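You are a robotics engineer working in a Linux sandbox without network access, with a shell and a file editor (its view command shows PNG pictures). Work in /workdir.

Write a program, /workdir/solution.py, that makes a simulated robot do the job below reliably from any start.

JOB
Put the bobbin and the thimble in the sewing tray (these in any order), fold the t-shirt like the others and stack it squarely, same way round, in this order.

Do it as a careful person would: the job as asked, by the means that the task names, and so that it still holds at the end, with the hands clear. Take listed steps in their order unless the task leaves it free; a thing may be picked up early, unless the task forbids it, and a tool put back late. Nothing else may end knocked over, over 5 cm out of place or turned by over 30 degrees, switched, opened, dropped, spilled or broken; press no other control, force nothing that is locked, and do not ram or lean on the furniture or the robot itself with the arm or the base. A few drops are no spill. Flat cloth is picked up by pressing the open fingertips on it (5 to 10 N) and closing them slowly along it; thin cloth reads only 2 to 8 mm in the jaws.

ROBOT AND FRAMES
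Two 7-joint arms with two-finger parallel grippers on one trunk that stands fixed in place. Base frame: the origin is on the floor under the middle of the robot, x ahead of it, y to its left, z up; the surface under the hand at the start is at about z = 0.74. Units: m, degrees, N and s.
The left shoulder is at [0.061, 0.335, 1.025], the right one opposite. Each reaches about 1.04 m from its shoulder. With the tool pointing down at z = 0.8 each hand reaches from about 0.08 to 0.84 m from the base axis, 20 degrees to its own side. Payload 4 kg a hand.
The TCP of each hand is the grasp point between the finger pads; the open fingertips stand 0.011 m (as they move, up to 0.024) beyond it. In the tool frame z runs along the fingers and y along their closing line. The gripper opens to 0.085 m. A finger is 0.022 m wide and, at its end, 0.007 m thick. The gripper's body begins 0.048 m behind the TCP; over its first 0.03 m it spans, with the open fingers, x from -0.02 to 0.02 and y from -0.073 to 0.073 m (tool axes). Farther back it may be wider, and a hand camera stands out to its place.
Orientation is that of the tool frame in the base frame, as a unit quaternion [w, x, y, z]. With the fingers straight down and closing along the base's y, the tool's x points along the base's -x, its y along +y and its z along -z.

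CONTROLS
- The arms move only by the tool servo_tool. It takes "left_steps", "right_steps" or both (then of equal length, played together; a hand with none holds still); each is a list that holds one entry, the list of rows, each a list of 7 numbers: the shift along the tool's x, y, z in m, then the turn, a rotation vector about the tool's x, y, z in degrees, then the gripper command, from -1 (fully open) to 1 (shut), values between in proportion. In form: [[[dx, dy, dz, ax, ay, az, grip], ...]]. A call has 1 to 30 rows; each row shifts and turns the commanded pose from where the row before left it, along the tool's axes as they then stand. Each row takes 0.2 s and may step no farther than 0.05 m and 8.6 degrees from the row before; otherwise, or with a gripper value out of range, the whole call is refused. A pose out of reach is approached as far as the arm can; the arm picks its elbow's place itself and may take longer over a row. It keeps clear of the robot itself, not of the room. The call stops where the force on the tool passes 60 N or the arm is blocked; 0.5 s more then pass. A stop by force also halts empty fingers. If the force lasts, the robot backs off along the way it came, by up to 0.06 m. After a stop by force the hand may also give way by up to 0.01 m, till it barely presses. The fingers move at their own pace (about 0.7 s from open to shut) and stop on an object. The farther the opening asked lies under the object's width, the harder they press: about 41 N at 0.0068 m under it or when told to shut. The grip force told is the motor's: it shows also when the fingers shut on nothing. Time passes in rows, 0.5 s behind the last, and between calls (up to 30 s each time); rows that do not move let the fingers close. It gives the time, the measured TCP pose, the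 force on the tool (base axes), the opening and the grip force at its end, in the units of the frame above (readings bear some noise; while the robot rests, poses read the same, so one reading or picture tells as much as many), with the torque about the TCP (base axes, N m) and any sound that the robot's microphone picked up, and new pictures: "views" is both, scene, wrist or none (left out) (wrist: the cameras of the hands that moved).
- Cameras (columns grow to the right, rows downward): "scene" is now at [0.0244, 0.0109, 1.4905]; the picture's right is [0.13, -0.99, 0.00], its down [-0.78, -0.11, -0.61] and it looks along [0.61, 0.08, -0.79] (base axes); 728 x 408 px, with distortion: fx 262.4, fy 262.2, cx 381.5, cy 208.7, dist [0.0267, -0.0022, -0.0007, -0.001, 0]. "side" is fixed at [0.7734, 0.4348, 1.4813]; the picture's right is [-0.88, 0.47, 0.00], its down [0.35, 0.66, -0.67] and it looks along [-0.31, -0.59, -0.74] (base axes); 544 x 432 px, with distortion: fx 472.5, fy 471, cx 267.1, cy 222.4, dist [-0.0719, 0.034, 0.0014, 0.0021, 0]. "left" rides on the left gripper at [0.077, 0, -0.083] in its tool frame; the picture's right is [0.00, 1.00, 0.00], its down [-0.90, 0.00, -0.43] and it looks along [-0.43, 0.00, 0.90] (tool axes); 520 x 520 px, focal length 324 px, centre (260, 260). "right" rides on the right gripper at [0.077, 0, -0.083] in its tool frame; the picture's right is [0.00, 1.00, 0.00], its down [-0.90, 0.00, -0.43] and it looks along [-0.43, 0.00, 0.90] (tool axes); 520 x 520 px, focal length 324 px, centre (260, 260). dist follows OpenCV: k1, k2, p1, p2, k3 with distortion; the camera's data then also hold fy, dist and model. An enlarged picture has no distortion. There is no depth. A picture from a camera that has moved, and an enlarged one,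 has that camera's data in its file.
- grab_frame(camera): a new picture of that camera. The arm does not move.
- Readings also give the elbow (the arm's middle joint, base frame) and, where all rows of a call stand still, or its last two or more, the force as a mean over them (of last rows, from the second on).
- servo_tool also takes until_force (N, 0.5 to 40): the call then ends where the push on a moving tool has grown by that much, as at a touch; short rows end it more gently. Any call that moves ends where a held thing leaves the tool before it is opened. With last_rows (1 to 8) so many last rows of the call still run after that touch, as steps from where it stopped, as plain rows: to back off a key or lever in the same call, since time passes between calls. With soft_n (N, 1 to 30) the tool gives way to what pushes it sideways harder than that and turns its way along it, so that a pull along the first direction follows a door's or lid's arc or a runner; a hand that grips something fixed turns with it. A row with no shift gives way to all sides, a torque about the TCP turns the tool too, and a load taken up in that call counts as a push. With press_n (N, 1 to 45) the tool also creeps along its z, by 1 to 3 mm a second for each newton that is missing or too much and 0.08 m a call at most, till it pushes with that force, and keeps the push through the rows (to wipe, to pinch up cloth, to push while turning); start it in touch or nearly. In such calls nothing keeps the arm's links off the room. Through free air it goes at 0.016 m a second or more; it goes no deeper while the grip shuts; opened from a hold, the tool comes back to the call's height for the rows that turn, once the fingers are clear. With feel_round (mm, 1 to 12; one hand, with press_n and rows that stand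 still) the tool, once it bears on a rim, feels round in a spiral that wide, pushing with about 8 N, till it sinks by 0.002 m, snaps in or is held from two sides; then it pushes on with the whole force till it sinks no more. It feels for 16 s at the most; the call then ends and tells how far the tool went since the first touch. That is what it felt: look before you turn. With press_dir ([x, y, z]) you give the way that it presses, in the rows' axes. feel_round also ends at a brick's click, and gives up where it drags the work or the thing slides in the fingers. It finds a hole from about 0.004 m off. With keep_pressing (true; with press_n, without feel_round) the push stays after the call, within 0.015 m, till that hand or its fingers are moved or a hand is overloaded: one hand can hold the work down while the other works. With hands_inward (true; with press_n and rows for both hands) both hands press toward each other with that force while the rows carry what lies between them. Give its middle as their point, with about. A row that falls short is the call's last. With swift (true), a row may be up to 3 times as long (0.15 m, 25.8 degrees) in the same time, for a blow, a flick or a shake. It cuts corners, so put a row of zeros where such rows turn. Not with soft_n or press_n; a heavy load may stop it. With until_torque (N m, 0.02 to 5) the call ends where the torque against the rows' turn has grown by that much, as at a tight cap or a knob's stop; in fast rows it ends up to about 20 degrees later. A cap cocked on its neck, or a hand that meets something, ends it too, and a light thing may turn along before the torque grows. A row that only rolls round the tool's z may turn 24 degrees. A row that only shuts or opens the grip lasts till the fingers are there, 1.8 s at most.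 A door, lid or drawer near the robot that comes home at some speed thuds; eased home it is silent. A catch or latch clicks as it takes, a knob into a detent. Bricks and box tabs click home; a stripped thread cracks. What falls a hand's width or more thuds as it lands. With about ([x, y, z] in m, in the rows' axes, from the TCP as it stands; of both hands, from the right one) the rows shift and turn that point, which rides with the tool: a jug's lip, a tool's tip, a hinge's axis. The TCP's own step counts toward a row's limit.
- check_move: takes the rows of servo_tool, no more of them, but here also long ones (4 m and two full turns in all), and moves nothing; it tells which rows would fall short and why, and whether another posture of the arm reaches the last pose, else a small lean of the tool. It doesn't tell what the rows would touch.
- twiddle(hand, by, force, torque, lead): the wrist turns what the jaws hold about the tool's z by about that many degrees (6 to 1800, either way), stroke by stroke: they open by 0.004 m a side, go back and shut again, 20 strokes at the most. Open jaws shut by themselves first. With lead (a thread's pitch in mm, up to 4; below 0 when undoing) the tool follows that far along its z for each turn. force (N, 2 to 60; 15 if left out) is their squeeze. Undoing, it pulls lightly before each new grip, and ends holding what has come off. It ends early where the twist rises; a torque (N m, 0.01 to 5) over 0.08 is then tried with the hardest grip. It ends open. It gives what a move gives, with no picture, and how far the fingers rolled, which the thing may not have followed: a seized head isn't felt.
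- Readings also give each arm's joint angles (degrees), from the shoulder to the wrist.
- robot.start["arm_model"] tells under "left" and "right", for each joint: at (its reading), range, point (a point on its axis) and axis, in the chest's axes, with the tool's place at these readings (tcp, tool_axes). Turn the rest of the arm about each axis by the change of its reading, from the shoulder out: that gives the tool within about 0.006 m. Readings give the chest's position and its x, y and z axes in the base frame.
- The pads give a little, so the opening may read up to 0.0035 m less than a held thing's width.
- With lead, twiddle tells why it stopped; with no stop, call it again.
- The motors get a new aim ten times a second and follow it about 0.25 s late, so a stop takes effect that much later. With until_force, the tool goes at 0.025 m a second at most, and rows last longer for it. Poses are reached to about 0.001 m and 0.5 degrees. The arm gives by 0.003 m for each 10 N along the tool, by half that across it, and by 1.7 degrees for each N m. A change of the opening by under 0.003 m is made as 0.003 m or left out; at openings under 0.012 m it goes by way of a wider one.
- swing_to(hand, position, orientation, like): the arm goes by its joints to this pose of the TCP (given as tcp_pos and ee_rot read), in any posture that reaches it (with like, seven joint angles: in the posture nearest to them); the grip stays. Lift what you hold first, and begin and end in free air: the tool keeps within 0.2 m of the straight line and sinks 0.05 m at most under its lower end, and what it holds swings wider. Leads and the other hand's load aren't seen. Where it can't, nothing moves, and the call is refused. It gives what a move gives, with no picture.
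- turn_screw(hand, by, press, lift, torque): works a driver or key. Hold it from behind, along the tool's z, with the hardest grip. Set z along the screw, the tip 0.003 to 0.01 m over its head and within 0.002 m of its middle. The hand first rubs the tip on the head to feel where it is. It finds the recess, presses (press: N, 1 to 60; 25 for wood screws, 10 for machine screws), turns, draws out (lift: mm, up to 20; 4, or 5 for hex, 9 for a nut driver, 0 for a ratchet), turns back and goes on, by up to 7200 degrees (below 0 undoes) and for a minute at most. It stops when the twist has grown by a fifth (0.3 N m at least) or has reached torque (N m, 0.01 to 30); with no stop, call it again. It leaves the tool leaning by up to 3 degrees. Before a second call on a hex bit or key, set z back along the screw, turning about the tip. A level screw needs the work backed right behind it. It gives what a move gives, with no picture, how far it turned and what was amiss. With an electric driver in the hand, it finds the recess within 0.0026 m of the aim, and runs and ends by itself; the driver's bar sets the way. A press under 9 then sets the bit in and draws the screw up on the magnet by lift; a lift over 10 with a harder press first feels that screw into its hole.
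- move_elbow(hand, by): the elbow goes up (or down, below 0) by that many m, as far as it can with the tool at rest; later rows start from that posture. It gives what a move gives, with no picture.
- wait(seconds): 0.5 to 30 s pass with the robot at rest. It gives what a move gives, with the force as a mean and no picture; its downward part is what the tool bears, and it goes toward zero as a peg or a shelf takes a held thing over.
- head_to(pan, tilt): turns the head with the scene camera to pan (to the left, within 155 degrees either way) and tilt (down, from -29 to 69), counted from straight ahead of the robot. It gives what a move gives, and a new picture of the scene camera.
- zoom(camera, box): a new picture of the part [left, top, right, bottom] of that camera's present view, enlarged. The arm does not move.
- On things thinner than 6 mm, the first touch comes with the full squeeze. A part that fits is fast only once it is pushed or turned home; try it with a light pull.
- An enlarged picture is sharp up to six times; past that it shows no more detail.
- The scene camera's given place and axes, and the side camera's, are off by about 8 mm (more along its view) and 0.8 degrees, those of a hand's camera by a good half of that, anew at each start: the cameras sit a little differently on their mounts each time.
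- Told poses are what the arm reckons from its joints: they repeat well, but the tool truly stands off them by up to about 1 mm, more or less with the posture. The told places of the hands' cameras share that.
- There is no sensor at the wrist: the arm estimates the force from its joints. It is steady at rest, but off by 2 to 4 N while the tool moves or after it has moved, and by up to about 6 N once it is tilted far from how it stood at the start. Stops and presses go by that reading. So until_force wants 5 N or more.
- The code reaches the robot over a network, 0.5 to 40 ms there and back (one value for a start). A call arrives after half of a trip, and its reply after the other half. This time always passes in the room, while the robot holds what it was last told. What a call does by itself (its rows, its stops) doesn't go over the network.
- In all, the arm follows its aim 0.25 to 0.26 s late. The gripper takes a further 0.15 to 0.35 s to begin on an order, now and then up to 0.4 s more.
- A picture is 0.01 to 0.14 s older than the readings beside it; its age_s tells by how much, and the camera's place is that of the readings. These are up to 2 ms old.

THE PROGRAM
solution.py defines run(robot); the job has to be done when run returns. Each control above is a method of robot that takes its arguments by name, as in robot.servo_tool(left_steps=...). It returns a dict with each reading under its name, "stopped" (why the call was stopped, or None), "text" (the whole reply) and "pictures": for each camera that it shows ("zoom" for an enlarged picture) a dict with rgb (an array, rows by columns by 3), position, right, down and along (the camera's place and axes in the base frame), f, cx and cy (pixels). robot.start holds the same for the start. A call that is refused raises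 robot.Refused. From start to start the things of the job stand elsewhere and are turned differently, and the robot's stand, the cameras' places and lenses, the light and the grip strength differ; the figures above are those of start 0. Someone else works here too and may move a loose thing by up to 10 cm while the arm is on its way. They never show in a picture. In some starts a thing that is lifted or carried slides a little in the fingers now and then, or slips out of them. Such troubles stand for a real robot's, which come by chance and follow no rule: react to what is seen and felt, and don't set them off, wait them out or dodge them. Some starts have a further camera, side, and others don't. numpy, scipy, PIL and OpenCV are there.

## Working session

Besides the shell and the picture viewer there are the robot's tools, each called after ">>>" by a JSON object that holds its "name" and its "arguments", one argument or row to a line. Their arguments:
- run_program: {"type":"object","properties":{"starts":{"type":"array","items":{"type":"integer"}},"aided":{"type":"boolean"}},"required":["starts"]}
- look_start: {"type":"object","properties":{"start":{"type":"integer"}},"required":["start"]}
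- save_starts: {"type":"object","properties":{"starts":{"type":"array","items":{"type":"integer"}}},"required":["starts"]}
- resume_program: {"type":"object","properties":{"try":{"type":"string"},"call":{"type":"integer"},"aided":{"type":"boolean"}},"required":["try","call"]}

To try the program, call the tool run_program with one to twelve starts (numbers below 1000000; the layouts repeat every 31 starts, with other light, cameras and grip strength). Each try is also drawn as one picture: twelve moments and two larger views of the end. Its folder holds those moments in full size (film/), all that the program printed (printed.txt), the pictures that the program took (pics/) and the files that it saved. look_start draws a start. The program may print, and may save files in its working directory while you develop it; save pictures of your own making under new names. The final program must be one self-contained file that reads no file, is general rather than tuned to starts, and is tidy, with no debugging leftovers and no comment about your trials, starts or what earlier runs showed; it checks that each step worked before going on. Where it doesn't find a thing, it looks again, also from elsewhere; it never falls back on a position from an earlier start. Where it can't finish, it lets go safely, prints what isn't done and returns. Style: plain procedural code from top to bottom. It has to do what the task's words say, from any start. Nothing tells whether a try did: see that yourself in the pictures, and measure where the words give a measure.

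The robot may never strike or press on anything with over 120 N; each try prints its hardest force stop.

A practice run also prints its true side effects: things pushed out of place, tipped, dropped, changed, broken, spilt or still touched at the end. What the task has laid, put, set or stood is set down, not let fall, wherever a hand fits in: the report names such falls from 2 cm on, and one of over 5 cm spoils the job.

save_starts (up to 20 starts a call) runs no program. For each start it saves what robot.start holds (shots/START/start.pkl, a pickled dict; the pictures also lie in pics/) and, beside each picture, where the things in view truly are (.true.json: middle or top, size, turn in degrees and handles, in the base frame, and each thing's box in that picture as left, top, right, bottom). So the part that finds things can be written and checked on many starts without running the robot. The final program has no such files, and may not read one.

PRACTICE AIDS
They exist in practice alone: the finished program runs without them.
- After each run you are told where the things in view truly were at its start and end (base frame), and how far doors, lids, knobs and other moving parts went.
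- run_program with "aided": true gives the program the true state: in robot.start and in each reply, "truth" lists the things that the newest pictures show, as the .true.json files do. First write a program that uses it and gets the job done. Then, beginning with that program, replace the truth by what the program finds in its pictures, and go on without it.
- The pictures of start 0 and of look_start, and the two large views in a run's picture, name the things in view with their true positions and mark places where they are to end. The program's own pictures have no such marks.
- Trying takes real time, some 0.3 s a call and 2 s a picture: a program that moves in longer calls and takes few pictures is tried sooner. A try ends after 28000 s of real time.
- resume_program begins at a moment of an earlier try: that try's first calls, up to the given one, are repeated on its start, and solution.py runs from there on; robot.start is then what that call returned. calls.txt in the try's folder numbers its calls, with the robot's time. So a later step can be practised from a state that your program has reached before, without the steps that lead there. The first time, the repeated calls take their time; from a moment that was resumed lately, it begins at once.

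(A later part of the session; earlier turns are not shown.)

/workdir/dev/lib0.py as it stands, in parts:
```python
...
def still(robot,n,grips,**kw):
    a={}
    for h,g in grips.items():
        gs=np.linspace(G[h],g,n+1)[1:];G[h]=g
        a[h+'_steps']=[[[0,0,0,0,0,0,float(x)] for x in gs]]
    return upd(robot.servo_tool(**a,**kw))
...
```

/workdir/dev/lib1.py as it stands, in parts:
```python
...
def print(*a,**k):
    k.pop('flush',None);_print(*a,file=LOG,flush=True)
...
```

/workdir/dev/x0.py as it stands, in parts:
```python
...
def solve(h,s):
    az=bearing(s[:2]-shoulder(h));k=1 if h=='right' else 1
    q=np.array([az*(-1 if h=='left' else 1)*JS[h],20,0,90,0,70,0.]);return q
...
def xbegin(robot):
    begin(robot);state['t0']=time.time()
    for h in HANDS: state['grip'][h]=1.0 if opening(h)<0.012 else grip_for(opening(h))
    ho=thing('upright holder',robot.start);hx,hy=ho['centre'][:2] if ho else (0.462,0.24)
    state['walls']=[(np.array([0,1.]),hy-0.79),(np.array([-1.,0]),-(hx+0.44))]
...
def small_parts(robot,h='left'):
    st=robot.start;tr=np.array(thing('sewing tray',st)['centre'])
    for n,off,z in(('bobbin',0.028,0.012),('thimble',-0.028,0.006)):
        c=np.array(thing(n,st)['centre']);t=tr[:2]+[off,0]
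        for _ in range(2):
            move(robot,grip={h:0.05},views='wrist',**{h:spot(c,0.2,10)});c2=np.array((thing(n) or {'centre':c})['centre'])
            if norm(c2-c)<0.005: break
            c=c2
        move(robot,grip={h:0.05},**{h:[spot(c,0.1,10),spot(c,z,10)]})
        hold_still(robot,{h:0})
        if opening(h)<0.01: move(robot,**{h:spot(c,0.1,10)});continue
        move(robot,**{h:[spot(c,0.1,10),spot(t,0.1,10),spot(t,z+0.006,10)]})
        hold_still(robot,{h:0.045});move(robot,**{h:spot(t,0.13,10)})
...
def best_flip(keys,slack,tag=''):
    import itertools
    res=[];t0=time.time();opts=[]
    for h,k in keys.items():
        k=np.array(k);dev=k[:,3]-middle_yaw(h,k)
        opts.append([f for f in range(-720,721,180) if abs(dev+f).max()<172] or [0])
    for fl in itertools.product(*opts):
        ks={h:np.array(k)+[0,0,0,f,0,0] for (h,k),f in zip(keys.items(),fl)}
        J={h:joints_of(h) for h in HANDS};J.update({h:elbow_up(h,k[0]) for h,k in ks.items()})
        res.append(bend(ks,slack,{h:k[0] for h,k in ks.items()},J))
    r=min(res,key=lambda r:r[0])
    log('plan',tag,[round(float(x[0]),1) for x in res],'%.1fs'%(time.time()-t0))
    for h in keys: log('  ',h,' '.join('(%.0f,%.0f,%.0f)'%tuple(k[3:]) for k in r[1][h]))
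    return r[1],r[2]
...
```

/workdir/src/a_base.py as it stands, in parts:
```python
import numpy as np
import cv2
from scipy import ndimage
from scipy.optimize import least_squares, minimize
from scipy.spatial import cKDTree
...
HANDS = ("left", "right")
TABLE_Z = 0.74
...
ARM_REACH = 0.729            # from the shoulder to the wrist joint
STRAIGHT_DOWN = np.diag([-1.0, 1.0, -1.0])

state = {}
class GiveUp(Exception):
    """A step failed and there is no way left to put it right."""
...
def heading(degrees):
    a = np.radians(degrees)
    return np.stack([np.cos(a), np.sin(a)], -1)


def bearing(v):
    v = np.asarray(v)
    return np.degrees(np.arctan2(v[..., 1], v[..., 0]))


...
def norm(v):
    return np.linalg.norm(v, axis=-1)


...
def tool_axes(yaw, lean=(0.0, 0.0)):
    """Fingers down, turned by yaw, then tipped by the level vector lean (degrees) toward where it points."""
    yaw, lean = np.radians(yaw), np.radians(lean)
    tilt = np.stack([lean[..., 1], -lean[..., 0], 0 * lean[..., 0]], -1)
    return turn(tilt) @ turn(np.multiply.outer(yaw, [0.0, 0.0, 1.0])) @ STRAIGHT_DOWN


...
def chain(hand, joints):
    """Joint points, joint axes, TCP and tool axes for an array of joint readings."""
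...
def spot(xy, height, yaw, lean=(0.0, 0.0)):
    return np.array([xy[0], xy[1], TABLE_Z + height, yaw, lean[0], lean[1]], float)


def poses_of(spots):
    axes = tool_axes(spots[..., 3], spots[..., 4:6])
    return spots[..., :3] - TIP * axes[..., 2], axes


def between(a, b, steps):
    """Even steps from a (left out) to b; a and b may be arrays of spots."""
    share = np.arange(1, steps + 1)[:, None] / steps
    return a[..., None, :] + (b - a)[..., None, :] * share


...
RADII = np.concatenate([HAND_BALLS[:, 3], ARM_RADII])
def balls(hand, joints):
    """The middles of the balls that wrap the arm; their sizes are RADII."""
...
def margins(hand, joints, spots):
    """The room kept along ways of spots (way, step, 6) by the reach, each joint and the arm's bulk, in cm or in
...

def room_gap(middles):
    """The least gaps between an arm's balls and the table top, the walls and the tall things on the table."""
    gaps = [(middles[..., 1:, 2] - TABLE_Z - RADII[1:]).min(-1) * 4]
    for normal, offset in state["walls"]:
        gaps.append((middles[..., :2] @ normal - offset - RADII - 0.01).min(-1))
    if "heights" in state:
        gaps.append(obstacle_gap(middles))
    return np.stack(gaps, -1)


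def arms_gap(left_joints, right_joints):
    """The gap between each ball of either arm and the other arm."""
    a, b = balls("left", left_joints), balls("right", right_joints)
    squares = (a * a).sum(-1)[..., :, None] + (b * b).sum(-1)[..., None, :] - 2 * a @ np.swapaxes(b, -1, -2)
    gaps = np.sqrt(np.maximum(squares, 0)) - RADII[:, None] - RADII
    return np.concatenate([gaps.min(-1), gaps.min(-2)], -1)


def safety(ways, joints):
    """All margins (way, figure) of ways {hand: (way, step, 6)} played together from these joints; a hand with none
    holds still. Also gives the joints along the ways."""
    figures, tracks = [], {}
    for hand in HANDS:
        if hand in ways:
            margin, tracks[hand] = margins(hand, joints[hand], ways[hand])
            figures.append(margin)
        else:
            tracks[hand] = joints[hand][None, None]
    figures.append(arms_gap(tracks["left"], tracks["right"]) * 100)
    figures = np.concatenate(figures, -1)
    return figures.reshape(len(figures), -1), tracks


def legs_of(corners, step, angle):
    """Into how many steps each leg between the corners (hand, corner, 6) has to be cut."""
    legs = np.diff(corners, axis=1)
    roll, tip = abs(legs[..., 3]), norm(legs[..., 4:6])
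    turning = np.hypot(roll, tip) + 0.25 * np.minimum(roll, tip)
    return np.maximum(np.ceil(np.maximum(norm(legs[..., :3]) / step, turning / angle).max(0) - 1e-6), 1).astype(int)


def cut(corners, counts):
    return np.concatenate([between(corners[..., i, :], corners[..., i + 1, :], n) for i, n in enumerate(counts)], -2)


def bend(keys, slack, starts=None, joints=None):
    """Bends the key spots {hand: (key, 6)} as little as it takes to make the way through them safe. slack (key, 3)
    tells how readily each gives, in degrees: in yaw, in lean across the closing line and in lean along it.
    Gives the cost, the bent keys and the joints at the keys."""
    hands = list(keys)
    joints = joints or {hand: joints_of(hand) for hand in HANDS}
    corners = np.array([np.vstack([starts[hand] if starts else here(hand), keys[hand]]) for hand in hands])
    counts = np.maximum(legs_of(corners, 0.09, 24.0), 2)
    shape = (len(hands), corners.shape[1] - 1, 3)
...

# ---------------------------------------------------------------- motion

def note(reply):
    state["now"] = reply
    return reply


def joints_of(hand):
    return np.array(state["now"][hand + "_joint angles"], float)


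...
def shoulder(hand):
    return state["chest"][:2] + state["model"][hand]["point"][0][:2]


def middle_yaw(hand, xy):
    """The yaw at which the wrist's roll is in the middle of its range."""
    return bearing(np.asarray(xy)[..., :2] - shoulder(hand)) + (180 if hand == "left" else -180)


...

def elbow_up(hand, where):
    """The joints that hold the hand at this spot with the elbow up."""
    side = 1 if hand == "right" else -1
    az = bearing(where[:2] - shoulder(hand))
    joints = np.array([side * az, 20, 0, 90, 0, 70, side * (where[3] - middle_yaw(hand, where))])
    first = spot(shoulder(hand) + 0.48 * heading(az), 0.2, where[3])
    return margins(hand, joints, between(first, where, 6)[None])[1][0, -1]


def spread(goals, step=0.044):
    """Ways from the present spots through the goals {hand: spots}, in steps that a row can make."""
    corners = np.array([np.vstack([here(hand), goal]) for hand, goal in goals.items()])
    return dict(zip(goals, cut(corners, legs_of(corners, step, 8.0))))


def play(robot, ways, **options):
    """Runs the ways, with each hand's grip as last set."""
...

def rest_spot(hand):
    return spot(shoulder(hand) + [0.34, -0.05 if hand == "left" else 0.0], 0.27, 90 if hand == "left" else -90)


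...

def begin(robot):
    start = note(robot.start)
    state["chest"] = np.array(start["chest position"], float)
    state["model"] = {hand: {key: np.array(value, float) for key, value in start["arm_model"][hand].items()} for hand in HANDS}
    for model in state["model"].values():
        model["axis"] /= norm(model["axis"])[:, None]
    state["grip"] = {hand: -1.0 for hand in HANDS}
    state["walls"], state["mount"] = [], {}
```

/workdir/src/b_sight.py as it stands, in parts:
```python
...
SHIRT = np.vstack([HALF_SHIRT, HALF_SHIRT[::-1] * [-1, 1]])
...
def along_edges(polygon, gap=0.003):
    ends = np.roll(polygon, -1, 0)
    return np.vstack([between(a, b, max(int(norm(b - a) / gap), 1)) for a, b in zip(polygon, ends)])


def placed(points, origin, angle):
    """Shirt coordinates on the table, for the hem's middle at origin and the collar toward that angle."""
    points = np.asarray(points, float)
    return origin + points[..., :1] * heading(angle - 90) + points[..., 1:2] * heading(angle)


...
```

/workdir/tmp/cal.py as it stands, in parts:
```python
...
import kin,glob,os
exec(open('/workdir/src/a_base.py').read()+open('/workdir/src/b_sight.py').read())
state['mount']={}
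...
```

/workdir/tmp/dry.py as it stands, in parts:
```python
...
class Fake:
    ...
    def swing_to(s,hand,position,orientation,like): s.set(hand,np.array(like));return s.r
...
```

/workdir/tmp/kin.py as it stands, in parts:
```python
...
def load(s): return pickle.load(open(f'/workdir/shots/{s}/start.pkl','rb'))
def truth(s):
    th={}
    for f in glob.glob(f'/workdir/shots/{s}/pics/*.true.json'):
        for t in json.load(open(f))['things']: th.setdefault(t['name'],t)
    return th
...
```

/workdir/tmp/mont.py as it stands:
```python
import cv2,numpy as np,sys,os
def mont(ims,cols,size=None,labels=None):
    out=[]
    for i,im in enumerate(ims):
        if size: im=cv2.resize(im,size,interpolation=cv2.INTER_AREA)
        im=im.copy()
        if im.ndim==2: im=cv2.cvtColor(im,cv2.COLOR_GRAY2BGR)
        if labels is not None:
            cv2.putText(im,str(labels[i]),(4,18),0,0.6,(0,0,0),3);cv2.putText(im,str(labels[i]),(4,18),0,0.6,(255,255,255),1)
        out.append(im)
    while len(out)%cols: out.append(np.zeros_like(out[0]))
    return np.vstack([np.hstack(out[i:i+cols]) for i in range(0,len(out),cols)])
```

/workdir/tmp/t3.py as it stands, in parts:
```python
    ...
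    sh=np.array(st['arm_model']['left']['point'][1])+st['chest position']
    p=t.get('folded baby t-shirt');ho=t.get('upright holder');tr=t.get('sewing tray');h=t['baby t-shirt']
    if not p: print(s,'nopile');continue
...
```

View /workdir/tmp/b.png

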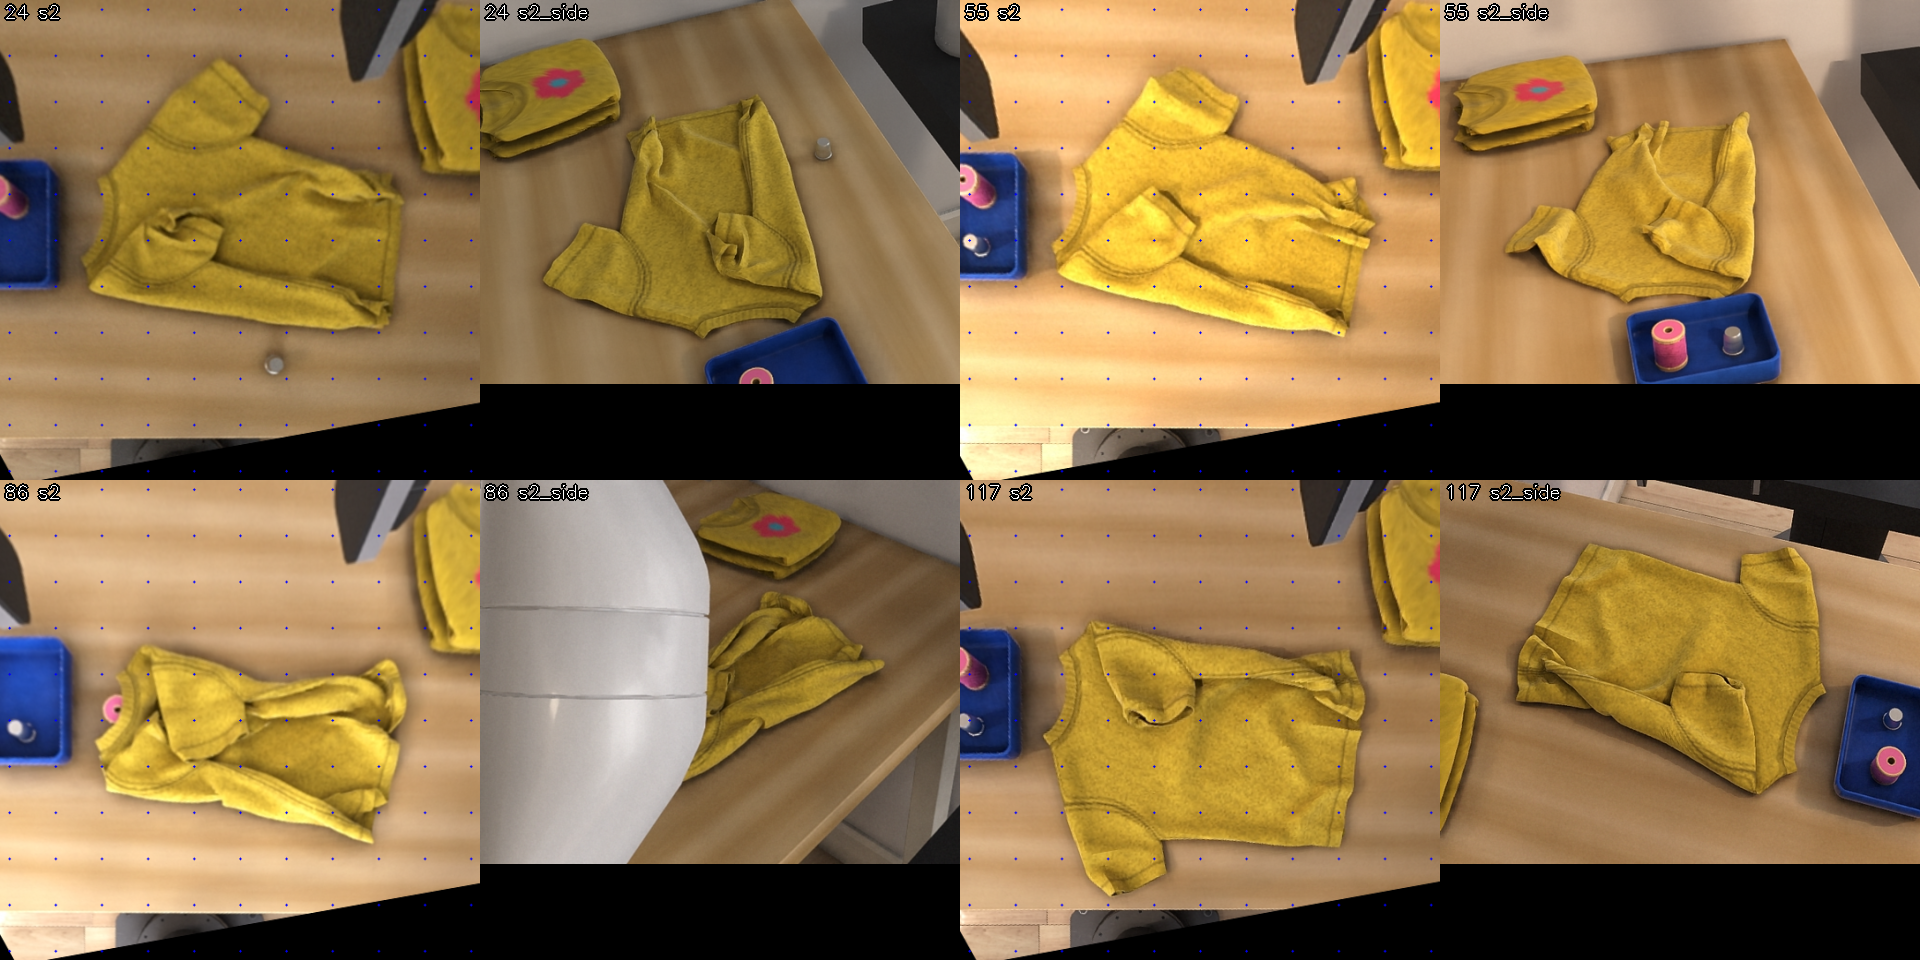

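View /workdir/tmp/a.png

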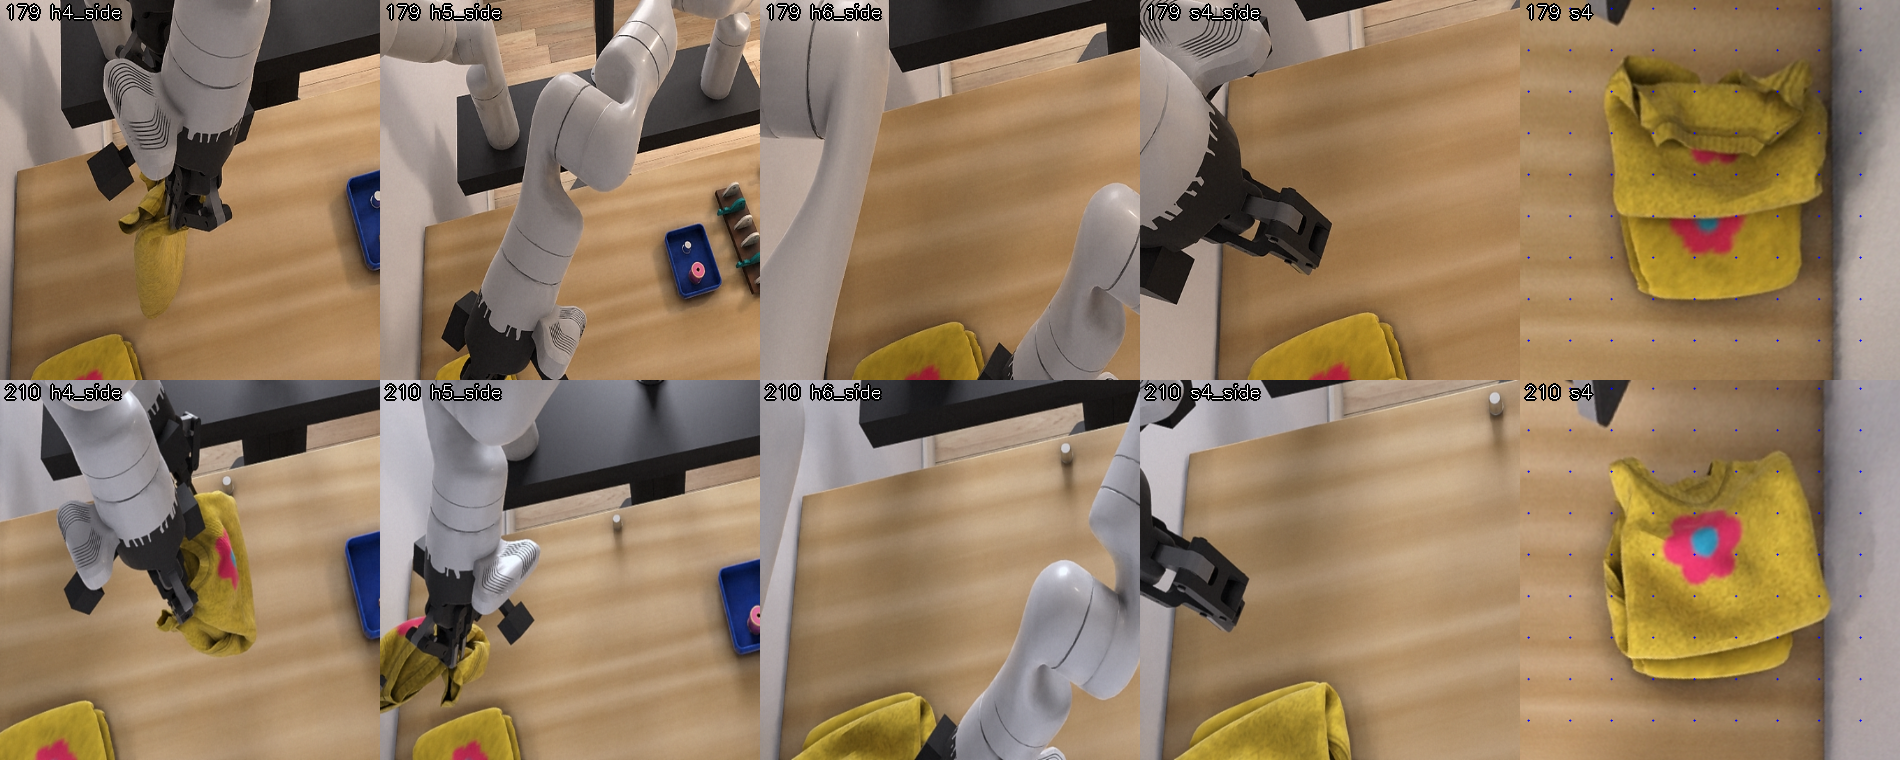

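```bash
cd /workdir && cat > tmp/t5.py <<'E'
import sys;sys.path.insert(0,'tmp')
import kin,time
from mont import mont
exec(open('src/a_base.py').read());exec(open('src/b_sight.py').read())
def boxgap(p,box):
    c,a,s=box;l=abs((p-c)@np.array([heading(a),heading(a+90)]).T)-np.array(s)/2
    return norm(np.maximum(l,0))+np.minimum(l.max(-1),0)
ims=[]
for s in range(1,31):
    t=kin.truth(s)
    p=t.get('folded baby t-shirt');ho=t.get('upright holder');tr=t.get('sewing tray')
    if not p or not ho: continue
    fx=ho['centre'][0]-0.21;wy=ho['centre'][1]-0.79
    B=[(np.array(p['centre'][:2]),p['yaw'],(0.17,0.185)),(np.array(tr['centre'][:2]),tr['yaw'],(0.13,0.1)),(np.array(ho['centre'][:2])-[0,0.01],0,(0.224,0.085)),(np.array([fx+0.53,wy+0.95]),0,(0.22,0.45))]
    g=np.stack(np.meshgrid(np.arange(0.1,1.2,0.005),np.arange(-0.8,0.5,0.005),indexing='ij'),-1)
    D=np.min([boxgap(g,b) for b in B]+[g[...,0]-fx+0.01,fx+0.65-g[...,0]-0.03,g[...,1]-wy-0.03],0)
    sh=along_edges(SHIRT,0.015)-[0,0.16];best=None
    C=g[20:150:1,60:200:1].reshape(-1,2);C=C[D[20:150,60:200].ravel()>0.11]
    for a in range(50,131,5):
        P=placed(sh,C[:,None],a);i=np.clip(np.round((P-g[0,0])/0.005).astype(int),0,np.array(D.shape)-1);cl=D[i[...,0],i[...,1]].min(1)
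        far=norm(placed((0.2,0.083),C,a)-[0.06,0.335])
        sc=np.minimum(cl,0.025)*100-3*np.maximum(far-0.85,0)*10-((a-90)/30)**2*0.5-C[:,0]*0.5
        k=sc.argmax()
        if best is None or sc[k]>best[0]: best=(sc[k],a,C[k],cl[k],far[k])
    _,a,c,cl,far=best;print(s,'a',a,'c',c.round(3),'fromfront %.2f clear %.3f far %.2f'%(c[0]-fx,cl,far))
    im=np.dstack([(D>0)*160]*3).astype(np.uint8);cv2.fillPoly(im,[np.round((placed(sh,c,a)-g[0,0])/0.005).astype(np.int32)[:,::-1]],(0,200,220));ims.append(im[::-1,::-1].copy())
    cv2.putText(ims[-1],str(s),(3,15),0,0.5,(255,255,255))
cv2.imwrite('tmp/a.png',mont(ims,7))
E
python3 tmp/t5.py
```

```text
1 a 105 c [ 0.675 -0.08 ] fromfront 0.37 clear 0.025 far 0.84
2 a 90 c [ 0.58  -0.085] fromfront 0.38 clear 0.026 far 0.79
3 a 105 c [ 0.625 -0.055] fromfront 0.42 clear 0.027 far 0.78
4 a 130 c [ 0.755 -0.15 ] fromfront 0.35 clear 0.026 far 0.85
5 a 110 c [ 0.69 -0.08] fromfront 0.44 clear 0.017 far 0.83
6 a 105 c [ 0.635 -0.2  ] fromfront 0.23 clear 0.025 far 0.85
7 a 115 c [ 0.705 -0.13 ] fromfront 0.35 clear 0.026 far 0.85
8 a 105 c [ 0.665 -0.18 ] fromfront 0.21 clear 0.005 far 0.87
9 a 90 c [ 0.57 -0.12] fromfront 0.22 clear 0.028 far 0.80
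10 a 130 c [ 0.75  -0.315] fromfront 0.40 clear 0.025 far 0.91
11 a 115 c [ 0.705 -0.06 ] fromfront 0.40 clear 0.025 far 0.83
12 a 130 c [ 0.78 -0.18] fromfront 0.38 clear 0.024 far 0.88
13 a 90 c [0.545 0.045] fromfront 0.34 clear 0.027 far 0.72
16 a 125 c [ 0.68 -0.25] fromfront 0.33 clear 0.026 far 0.84
17 a 70 c [ 0.475 -0.09 ] fromfront 0.17 clear 0.015 far 0.76
18 a 100 c [ 0.66 -0.1 ] fromfront 0.36 clear 0.025 far 0.84
19 a 90 c [ 0.47 -0.16] fromfront 0.22 clear 0.028 far 0.74
20 a 100 c [ 0.645 -0.135] fromfront 0.39 clear 0.026 far 0.85
21 a 105 c [ 0.675 -0.105] fromfront 0.42 clear 0.024 far 0.84
22 a 120 c [ 0.7   -0.205] fromfront 0.30 clear 0.026 far 0.86
23 a 120 c [ 0.735 -0.09 ] fromfront 0.33 clear 0.027 far 0.85
24 a 90 c [ 0.47 -0.15] fromfront 0.22 clear 0.028 far 0.73
25 a 120 c [ 0.725 -0.1  ] fromfront 0.32 clear 0.025 far 0.84
26 a 105 c [ 0.675 -0.08 ] fromfront 0.37 clear 0.025 far 0.84
27 a 130 c [ 0.78 -0.08] fromfront 0.38 clear 0.024 far 0.85
28 a 70 c [ 0.43  -0.245] fromfront 0.18 clear 0.020 far 0.82
29 a 115 c [ 0.73 -0.03] fromfront 0.43 clear 0.014 far 0.84
30 a 125 c [ 0.775 -0.025] fromfront 0.37 clear 0.024 far 0.85
```

View /workdir/tmp/a.png

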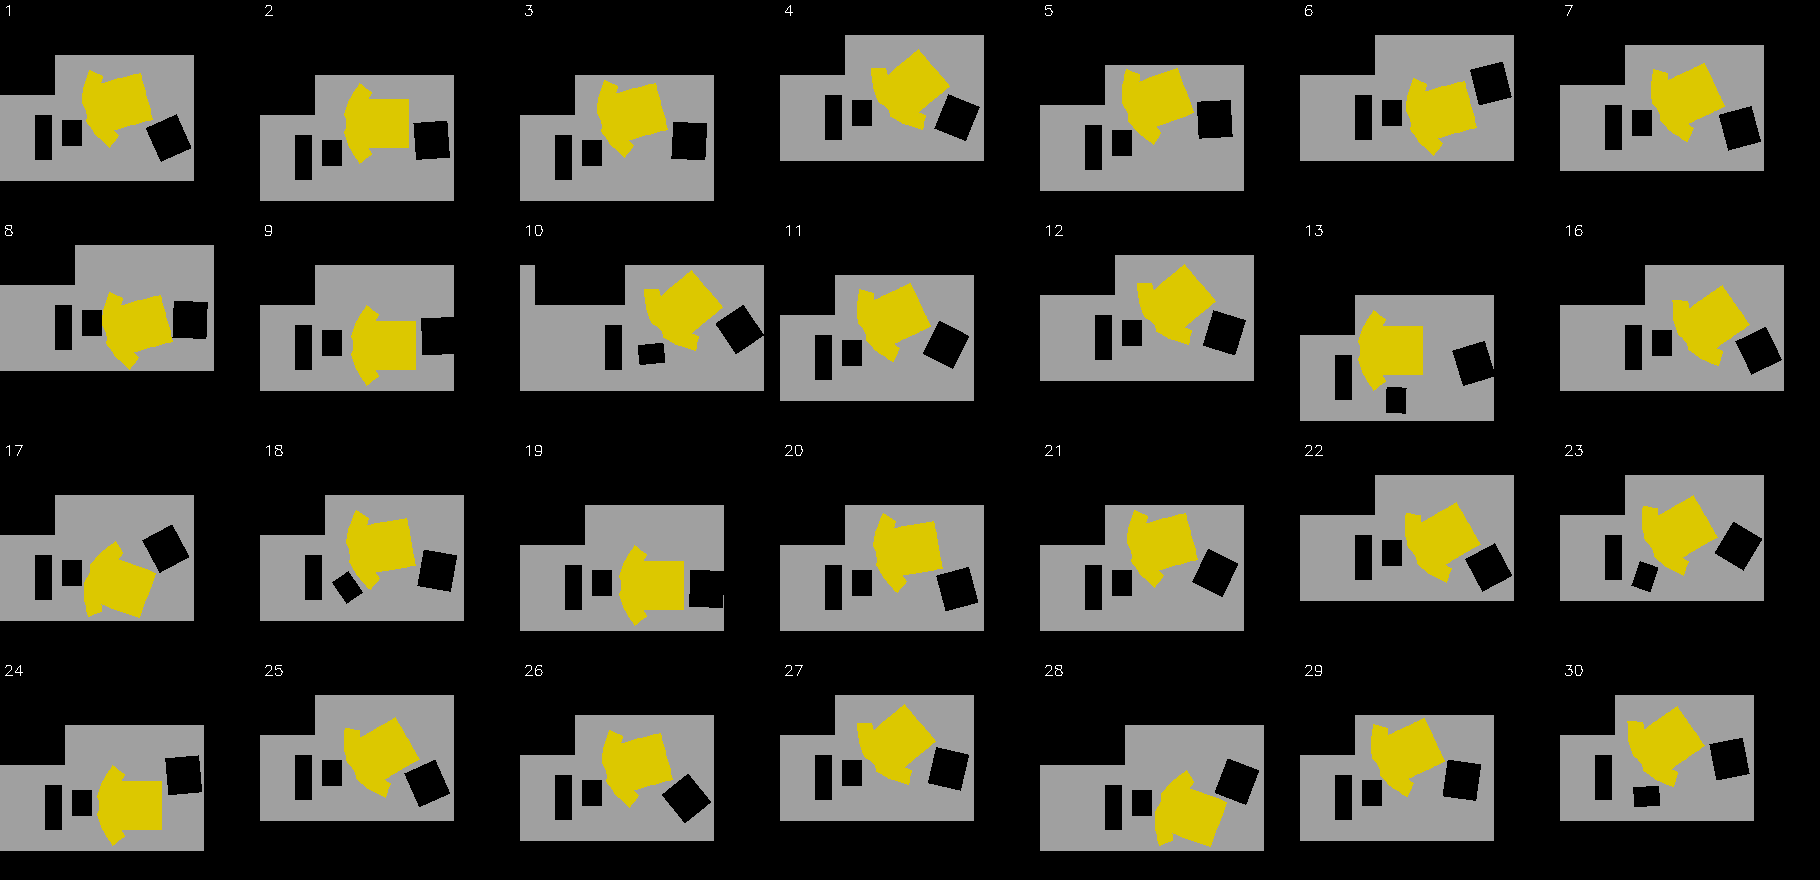

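```bash
cd /workdir && cat tmp/cal.py | head -30; ls runs/018_start24/pics | head -20; cat > tmp/t6.py <<'E'
import sys;sys.path.insert(0,'tmp')
from mont import mont
import cv2,glob
fs=sorted(glob.glob('runs/018_start24/pics/*right.png'))[:5]+sorted(glob.glob('runs/018_start24/pics/*left.png'))[1:2]
print(fs)
cv2.imwrite('tmp/a.png',mont([cv2.imread(f) for f in fs],3))
E
python3 tmp/t6.py
```

```text
import sys;sys.path.insert(0,'/workdir/tmp')
import kin,glob,os
exec(open('/workdir/src/a_base.py').read()+open('/workdir/src/b_sight.py').read())
state['mount']={}
def V(run,name): return view_of({'pictures':{'x':kin.pic(run,name)}},'x',name.split('_')[1])
if __name__=='__main__':
    import time
    vs=[V('017_start24',os.path.basename(f)[:-4]) for f in sorted(glob.glob('/workdir/runs/017_start24/pics/*_left.png'))];print(len(vs))
    t=time.time();r=calibrate(vs);print(time.time()-t,state['mount'],[len(g) for g,h in r])
    state['pile']=(np.array([0.625,-0.418]),4,(0.185,0.17))
    for v in vs:
        o=shirt_outline(v,(0.47,-0.15),0.004);t=time.time();org,a,m=fit_shape(along_edges(SHIRT),o);print(org,a,m.mean(),area_of(o),time.time()-t)
000_left.json
000_left.png
000_right.json
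000_right.png
000_scene.json
000_scene.png
000_side.json
000_side.png
004_right.json
004_right.png
007_right.json
007_right.png
009_right.json
009_right.png
012_right.json
012_right.png
017_left.json
017_left.png
024_left.json
024_left.png
['runs/018_start24/pics/000_right.png', 'runs/018_start24/pics/004_right.png', 'runs/018_start24/pics/007_right.png', 'runs/018_start24/pics/009_right.png', 'runs/018_start24/pics/012_right.png', 'runs/018_start24/pics/017_left.png']
```

View /workdir/tmp/a.png

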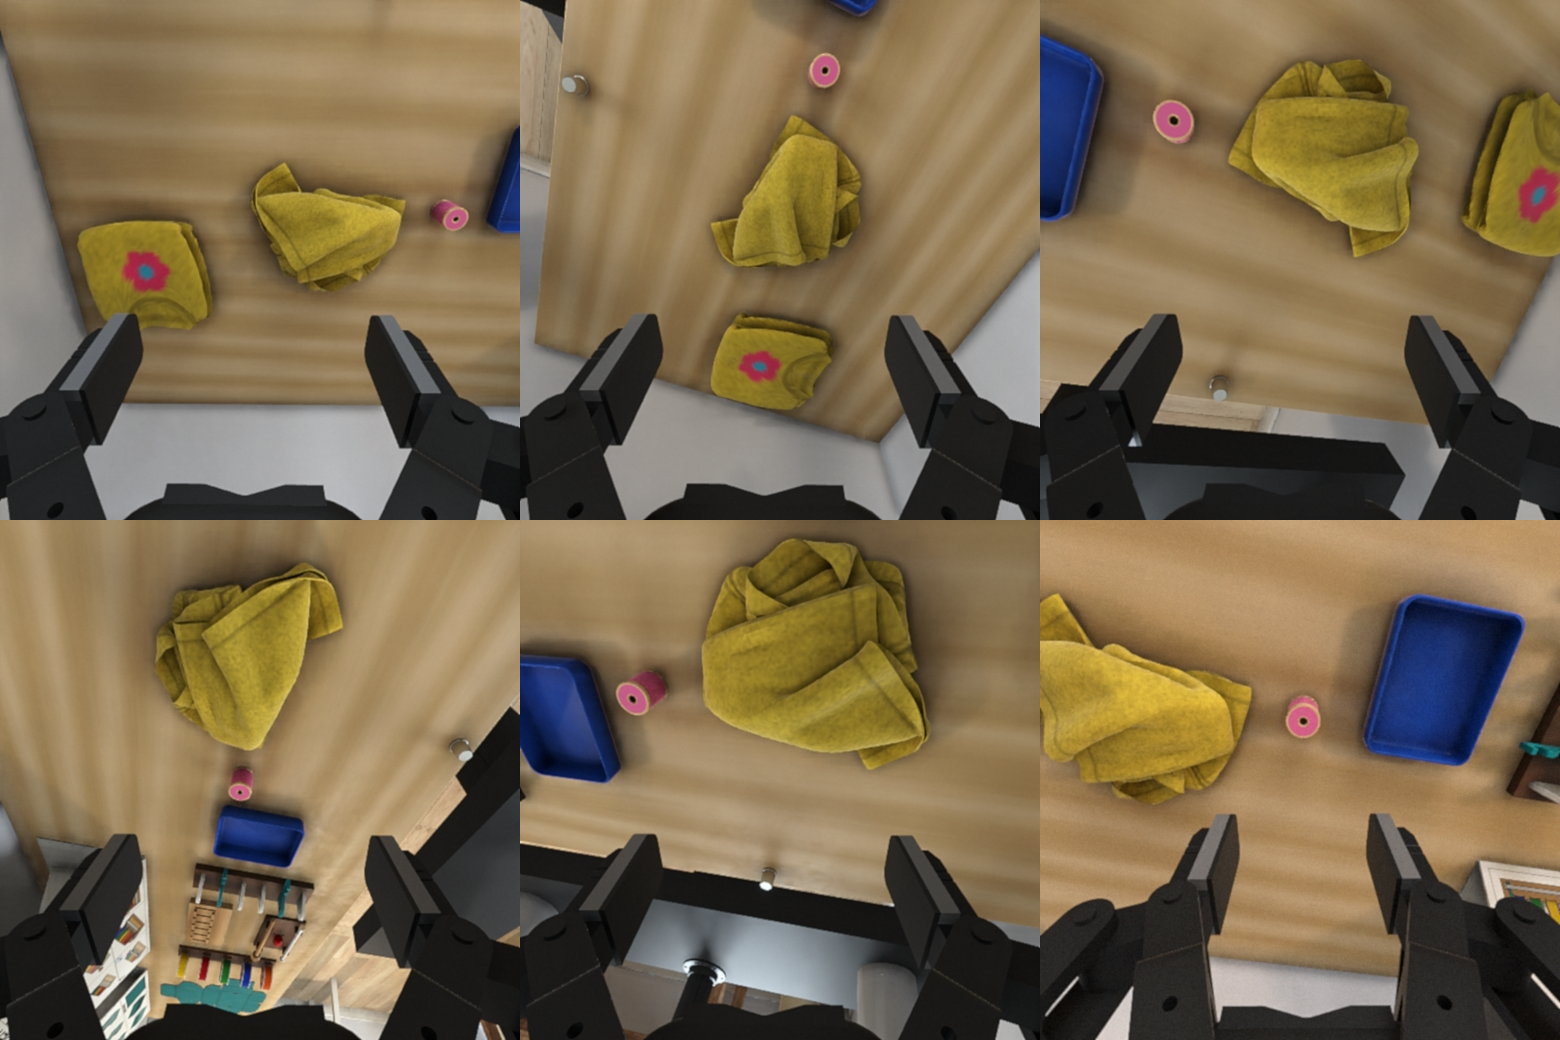

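```bash
cd /workdir && cp -r src src_old && python3 - <<'E'
s=open('src/a_base.py').read()
i=s.index('def room_gap');j=s.index('def arms_gap')
s=s[:i]+'''def room_gap(middles):
    """The least gaps between an arm's balls and the table top, the walls and the tall things on the table."""
    gaps = [(middles[..., 1:, 2] - TABLE_Z - RADII[1:]).min(-1) * 4]
    for normal, offset in state["walls"]:
        gaps.append((middles[..., :2] @ normal - offset - RADII - state["doubt"]).min(-1))
    if "clutter" in state:
        corner, cell, distances = state["clutter"]
        cells = np.moveaxis((middles - corner) / cell, -1, 0)
        gaps.append((ndimage.map_coordinates(distances, cells, order=1, mode="nearest") - RADII).min(-1))
    return np.stack(gaps, -1)


'''+s[j:]
i=s.index('def safety');j=s.index('def legs_of')
s=s[:i]+'''def safety(ways, joints):
    """All margins (way, step, figure) of ways {hand: (way, step, 6)} played together from these joints; a hand with
    joints but no way holds still. Also gives the joints along the ways."""
    figures, tracks = [], {hand: q[None, None] for hand, q in joints.items()}
    for hand in ways:
        margin, tracks[hand] = margins(hand, joints[hand], ways[hand])
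        figures.append(margin)
    if len(tracks) == 2:
        figures.append(arms_gap(tracks["left"], tracks["right"]) * 100)
    return np.concatenate(figures, -1), tracks


'''+s[j:]
i=s.index('def bend');j=s.index('# ---------------------------------------------------------------- motion')
s=s[:i]+'''# A "key" is a spot and three more numbers that tell how readily it gives, in degrees: in yaw, in lean across the
# closing line and in lean along it.
FREE, LOOSE, FIRM, PINCH = (60, 40, 40), (30, 35, 35), (15, 20, 15), (10, 22, 1.5)


def key(xy, height, yaw, give, lean=(0.0, 0.0)):
    return np.r_[spot(xy, height, yaw, lean), give]


def bend(keys, others):
    """Bends the keys {hand: (key, 9)} as little as it takes to make the way through them safe, with the other hands
    at the given joints. Gives the cost, the bent spots and the joints at the first of them."""
    hands = list(keys)
    given = np.array([keys[hand] for hand in hands])
    slack, shape = given[..., 6:], given[..., 6:].shape
    openers = [easy_pose(hand, keys[hand][0]) for hand in hands]
    joints = {**others, **{hand: opener[1] for hand, opener in zip(hands, openers)}}
    corners = np.concatenate([[opener[0][None] for opener in openers], given[..., :6]], 1)
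    counts = np.r_[4, legs_of(corners[:, 1:], 0.07, 22.0)]

    def trial(changes):
        turned = changes.reshape((-1,) + shape) * slack
        bent = np.repeat(corners[None], len(turned), 0)
        bent[:, :, 1:, 3] += turned[..., 0]
        yaw = bent[:, :, 1:, 3]
        bent[:, :, 1:, 4:6] += turned[..., 1:2] * heading(yaw) + turned[..., 2:3] * heading(yaw + 90)
        bent[:, :, 0, 3] = bent[:, :, 1, 3]
        ways = cut(bent, counts)
        figures, tracks = safety({hand: ways[:, i] for i, hand in enumerate(hands)}, joints)
        figures = figures[:, 3:].reshape(len(figures), -1)
        misses = [changes, 0.4 * np.diff(turned, axis=2).reshape(len(turned), -1) / 20, 1.5 * np.minimum(figures - 1.0, 0)]
        return np.concatenate(misses, 1), figures.min(1), bent, tracks

    size = int(np.prod(shape))
    changes, shares = np.zeros(size), np.array([0, 0.03, 0.1, 0.25, 0.5, 0.75, 1.0])[:, None]
    misses, least, bent, tracks = trial(changes[None])
    best = 0
    for _ in range(20 if misses.any() else 0):
        probes = trial(changes + np.vstack([np.zeros(size), 0.02 * np.eye(size)]))[0]
        slopes = (probes[1:] - probes[0]) / 0.02
        step = np.linalg.solve(slopes @ slopes.T + 0.5 * np.eye(size), -slopes @ probes[0])
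        step *= min(1.0, 35 / max(abs(step * slack.ravel()).max(), 1e-9))
        misses, least, bent, tracks = trial(changes + shares * step)
        costs = (misses ** 2).sum(1)
        best = int(np.argmin(costs))
        changes = changes + shares[best] * step
        if costs[best] > 0.98 * costs[0]:
            break
    cost = (misses[best] ** 2).sum() + (UNSAFE if least[best] < 0 else 0)
    return cost, dict(zip(hands, bent[best, :, 1:])), {hand: tracks[hand][best, 3] for hand in hands}


def plan(options):
    """The cheapest safe way among the options {hand: [(cost, keys)]}, each also tried with the hand turned half
    round; a hand with none rests. Gives the cost, the spots, the first joints and which option each hand took."""
    others = {hand: state["rest"][hand][1] for hand in HANDS if hand not in options}
    alone = []
    for hand, choices in options.items():
        found = []
        for number, (cost, keys) in enumerate(choices):
            keys = np.array(keys)
            rolls = keys[:, 3] - middle_yaw(hand, keys)
            half_turns = sorted(range(-720, 721, 180), key=lambda more: abs(rolls + more).max())
            for more in half_turns[:1 + (abs(rolls + half_turns[1]).max() < 175)]:
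                turned = keys + more * np.eye(9)[3]
                result = bend({hand: turned}, others)
                found.append((cost + result[0], cost, turned, number, result))
        alone.append(sorted(found, key=lambda choice: choice[0]))
    best = None
    for choices in sorted(itertools.product(*alone), key=lambda choices: sum(choice[0] for choice in choices))[:6]:
        if best and best[0] < sum(choice[0] for choice in choices) + 1.0:
            break
        cost, spots, joints = choices[0][4] if others else bend({h: c[2] for h, c in zip(options, choices)}, others)
        cost += sum(choice[1] for choice in choices)
        if not best or cost < best[0]:
            best = cost, spots, joints, {hand: choice[3] for hand, choice in zip(options, choices)}
    return best


'''+s[j:]
i=s.index('def elbow_up');j=s.index('def spread')
s=s[:i]+'''def easy_pose(hand, where):
    """A spot well within reach on the way to this one, and about the joints for it with the elbow up."""
    side = 1 if hand == "right" else -1
    az = bearing(where[:2] - shoulder(hand))
    joints = np.array([side * az, 20, 0, 90, 0, 70, side * (where[3] - middle_yaw(hand, where))])
    return spot(shoulder(hand) + 0.48 * heading(az), 0.2, where[3]), joints


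def elbow_up(hand, where):
    """The joints that hold the hand at this spot with the elbow up."""
    first, joints = easy_pose(hand, where)
    return margins(hand, joints, between(first, where, 6)[None])[1][0, -1]


'''+s[j:]
i=s.index('def rest_spot');j=s.index('def begin')
s=s[:i]+'''def glide(robot, goals, step=0.044, **options):
    """Straight legs through the goals {hand: spots}. Gives why the arms stopped short, or None."""
    return play(robot, spread(goals, step), **options)["stopped"]


def stretch_of(spots, first, last=None):
    return {hand: way[first:last] for hand, way in spots.items()}


def raised(where, by):
    return where + by * np.eye(len(where))[2]


def drawn_back(where, by):
    """The spot that far back along the fingers."""
    return where - by * np.r_[tool_axes(where[3], where[4:6])[:, 2], np.zeros(len(where) - 3)]


def swing(robot, hand, joints, where=None, splits=2):
    """One swing by the joints, in two halves if the robot finds no way."""
    place, axes = chain(hand, joints)[2:] if where is None else poses_of(where)
    x, y, z, w = Rotation.from_matrix(axes).as_quat()
    try:
        reply = note(robot.swing_to(hand=hand, position=place.tolist(), orientation=[w, x, y, z], like=joints.tolist()))
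    except robot.Refused:
        return splits > 0 and swing(robot, hand, (joints + joints_of(hand)) / 2, None, splits - 1) \\
            and swing(robot, hand, joints, where, splits - 1)
    return not reply["stopped"]


def travel(robot, goals):
    """Swings empty hands to the goals {hand: (spot, joints)} and a hand with none to its rest, by way of the rests
    where the way is not clear."""
    goals = {**state["rest"], **goals}
    plans = []
    for resting in ([], ["left"], ["right"], ["left", "right"], ["right", "left"]):
        for order in (HANDS, HANDS[::-1]):
            joints, swings, least = {hand: joints_of(hand) for hand in HANDS}, [], 0.012
            for hand, (where, end) in [(h, state["rest"][h]) for h in resting] + [(h, goals[h]) for h in order]:
                if abs(end - joints[hand]).max() > 1.5:
                    way = {**joints, hand: between(joints[hand], end, 24)}
                    least = min(least, arms_gap(way["left"], way["right"])[2:-2].min(), room_gap(balls(hand, way[hand]))[2:-2].min())
                    swings.append((hand, end, where))
                    joints[hand] = end
            plans.append((0.002 * len(swings) - least, least, swings))
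    _, least, swings = min(plans, key=lambda plan: plan[0])
    if least < -0.02 or not all(swing(robot, *one) for one in swings):
        raise GiveUp("the arms found no clear way")


def set_out(robot, route):
    """Brings the hands to the first spots of a planned route and gives its spots."""
    cost, spots, joints, _ = route
    if cost >= UNSAFE:
        raise GiveUp("the work is out of the arms' safe reach")
    travel(robot, {hand: (spots[hand][0], joints[hand]) for hand in spots})
    return spots


'''+s[j:]
s=s.replace('''    state["walls"], state["mount"] = [], {}''','''    state["walls"], state["doubt"], state["mount"] = [], 0.03, {}''')
s=s.replace('import numpy as np\n','import itertools\n\nimport numpy as np\n',1).replace('least_squares, minimize','least_squares')
s=s.replace('STRAIGHT_DOWN = ','UNSAFE = 1000.0              # the cost of a way that is not safe\nSTRAIGHT_DOWN = ',1)
open('src/a_base.py','w').write(s)
E
python3 - <<'E'
import pickle,numpy as np
for s in (0,14,10):
    st=pickle.load(open(f'/workdir/shots/{s}/start.pkl','rb'));print([k for k in st]);print(st['left_joint angles'],st['right_joint angles'],st['left_tcp_pos'],st['right_tcp_pos'],st['head pan, tilt'],list(st['pictures']),list(st['pictures']['scene']))
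E
```

```text
['stopped', 'text', 'time', 'left_tcp_pos', 'left_ee_rot', 'left_wrist_force', 'left_ft_torque', 'left_opening', 'left_grip_force', 'left_joint angles', 'left_elbow', 'right_tcp_pos', 'right_ee_rot', 'right_wrist_force', 'right_ft_torque', 'right_opening', 'right_grip_force', 'right_joint angles', 'right_elbow', 'chest position', 'chest axes', 'head pan, tilt', 'pictures', 'arm_model']
[8.5, 16.3, -23.7, 82.2, 6.5, 82.9, 147.9] [-10.9, 16.6, -45.8, 84.1, 11.9, 84.3, 145.1] [0.4357, 0.1473, 1.0821] [0.4256, -0.1745, 1.09] [7.7, 52.4] ['scene', 'right', 'left', 'side'] ['position', 'right', 'down', 'along', 'f', 'cx', 'cy', 'fy', 'dist', 'model', 'age_s', 'rgb']
['stopped', 'text', 'time', 'left_tcp_pos', 'left_ee_rot', 'left_wrist_force', 'left_ft_torque', 'left_opening', 'left_grip_force', 'left_joint angles', 'left_elbow', 'right_tcp_pos', 'right_ee_rot', 'right_wrist_force', 'right_ft_torque', 'right_opening', 'right_grip_force', 'right_joint angles', 'right_elbow', 'chest position', 'chest axes', 'head pan, tilt', 'pictures', 'arm_model']
[-16.8, 23.7, 29.9, 70.8, -11.6, 88.4, -135.1] [51.8, 27.7, 0.0, 74.4, 0.0, 77.8, 128.2] [0.4504, 0.6024, 1.0892] [0.3703, 0.0665, 1.0213] [46.6, 56.1] ['scene', 'right', 'left', 'side'] ['position', 'right', 'down', 'along', 'f', 'cx', 'cy', 'fy', 'dist', 'model', 'age_s', 'rgb']
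['stopped', 'text', 'time', 'left_tcp_pos', 'left_ee_rot', 'left_wrist_force', 'left_ft_torque', 'left_opening', 'left_grip_force', 'left_joint angles', 'left_elbow', 'right_tcp_pos', 'right_ee_rot', 'right_wrist_force', 'right_ft_torque', 'right_opening', 'right_grip_force', 'right_joint angles', 'right_elbow', 'chest position', 'chest axes', 'head pan, tilt', 'pictures', 'arm_model']
[34.6, 41.0, -0.3, 43.2, 0.1, 95.8, 145.3] [-25.3, 20.0, 17.1, 89.7, -6.0, 71.3, -136.6] [0.5433, -0.006, 1.0652] [0.4092, -0.597, 1.0081] [-19.9, 52.9] ['scene', 'right', 'left', 'side'] ['position', 'right', 'down', 'along', 'f', 'cx', 'cy', 'fy', 'dist', 'model', 'age_s', 'rgb']
```

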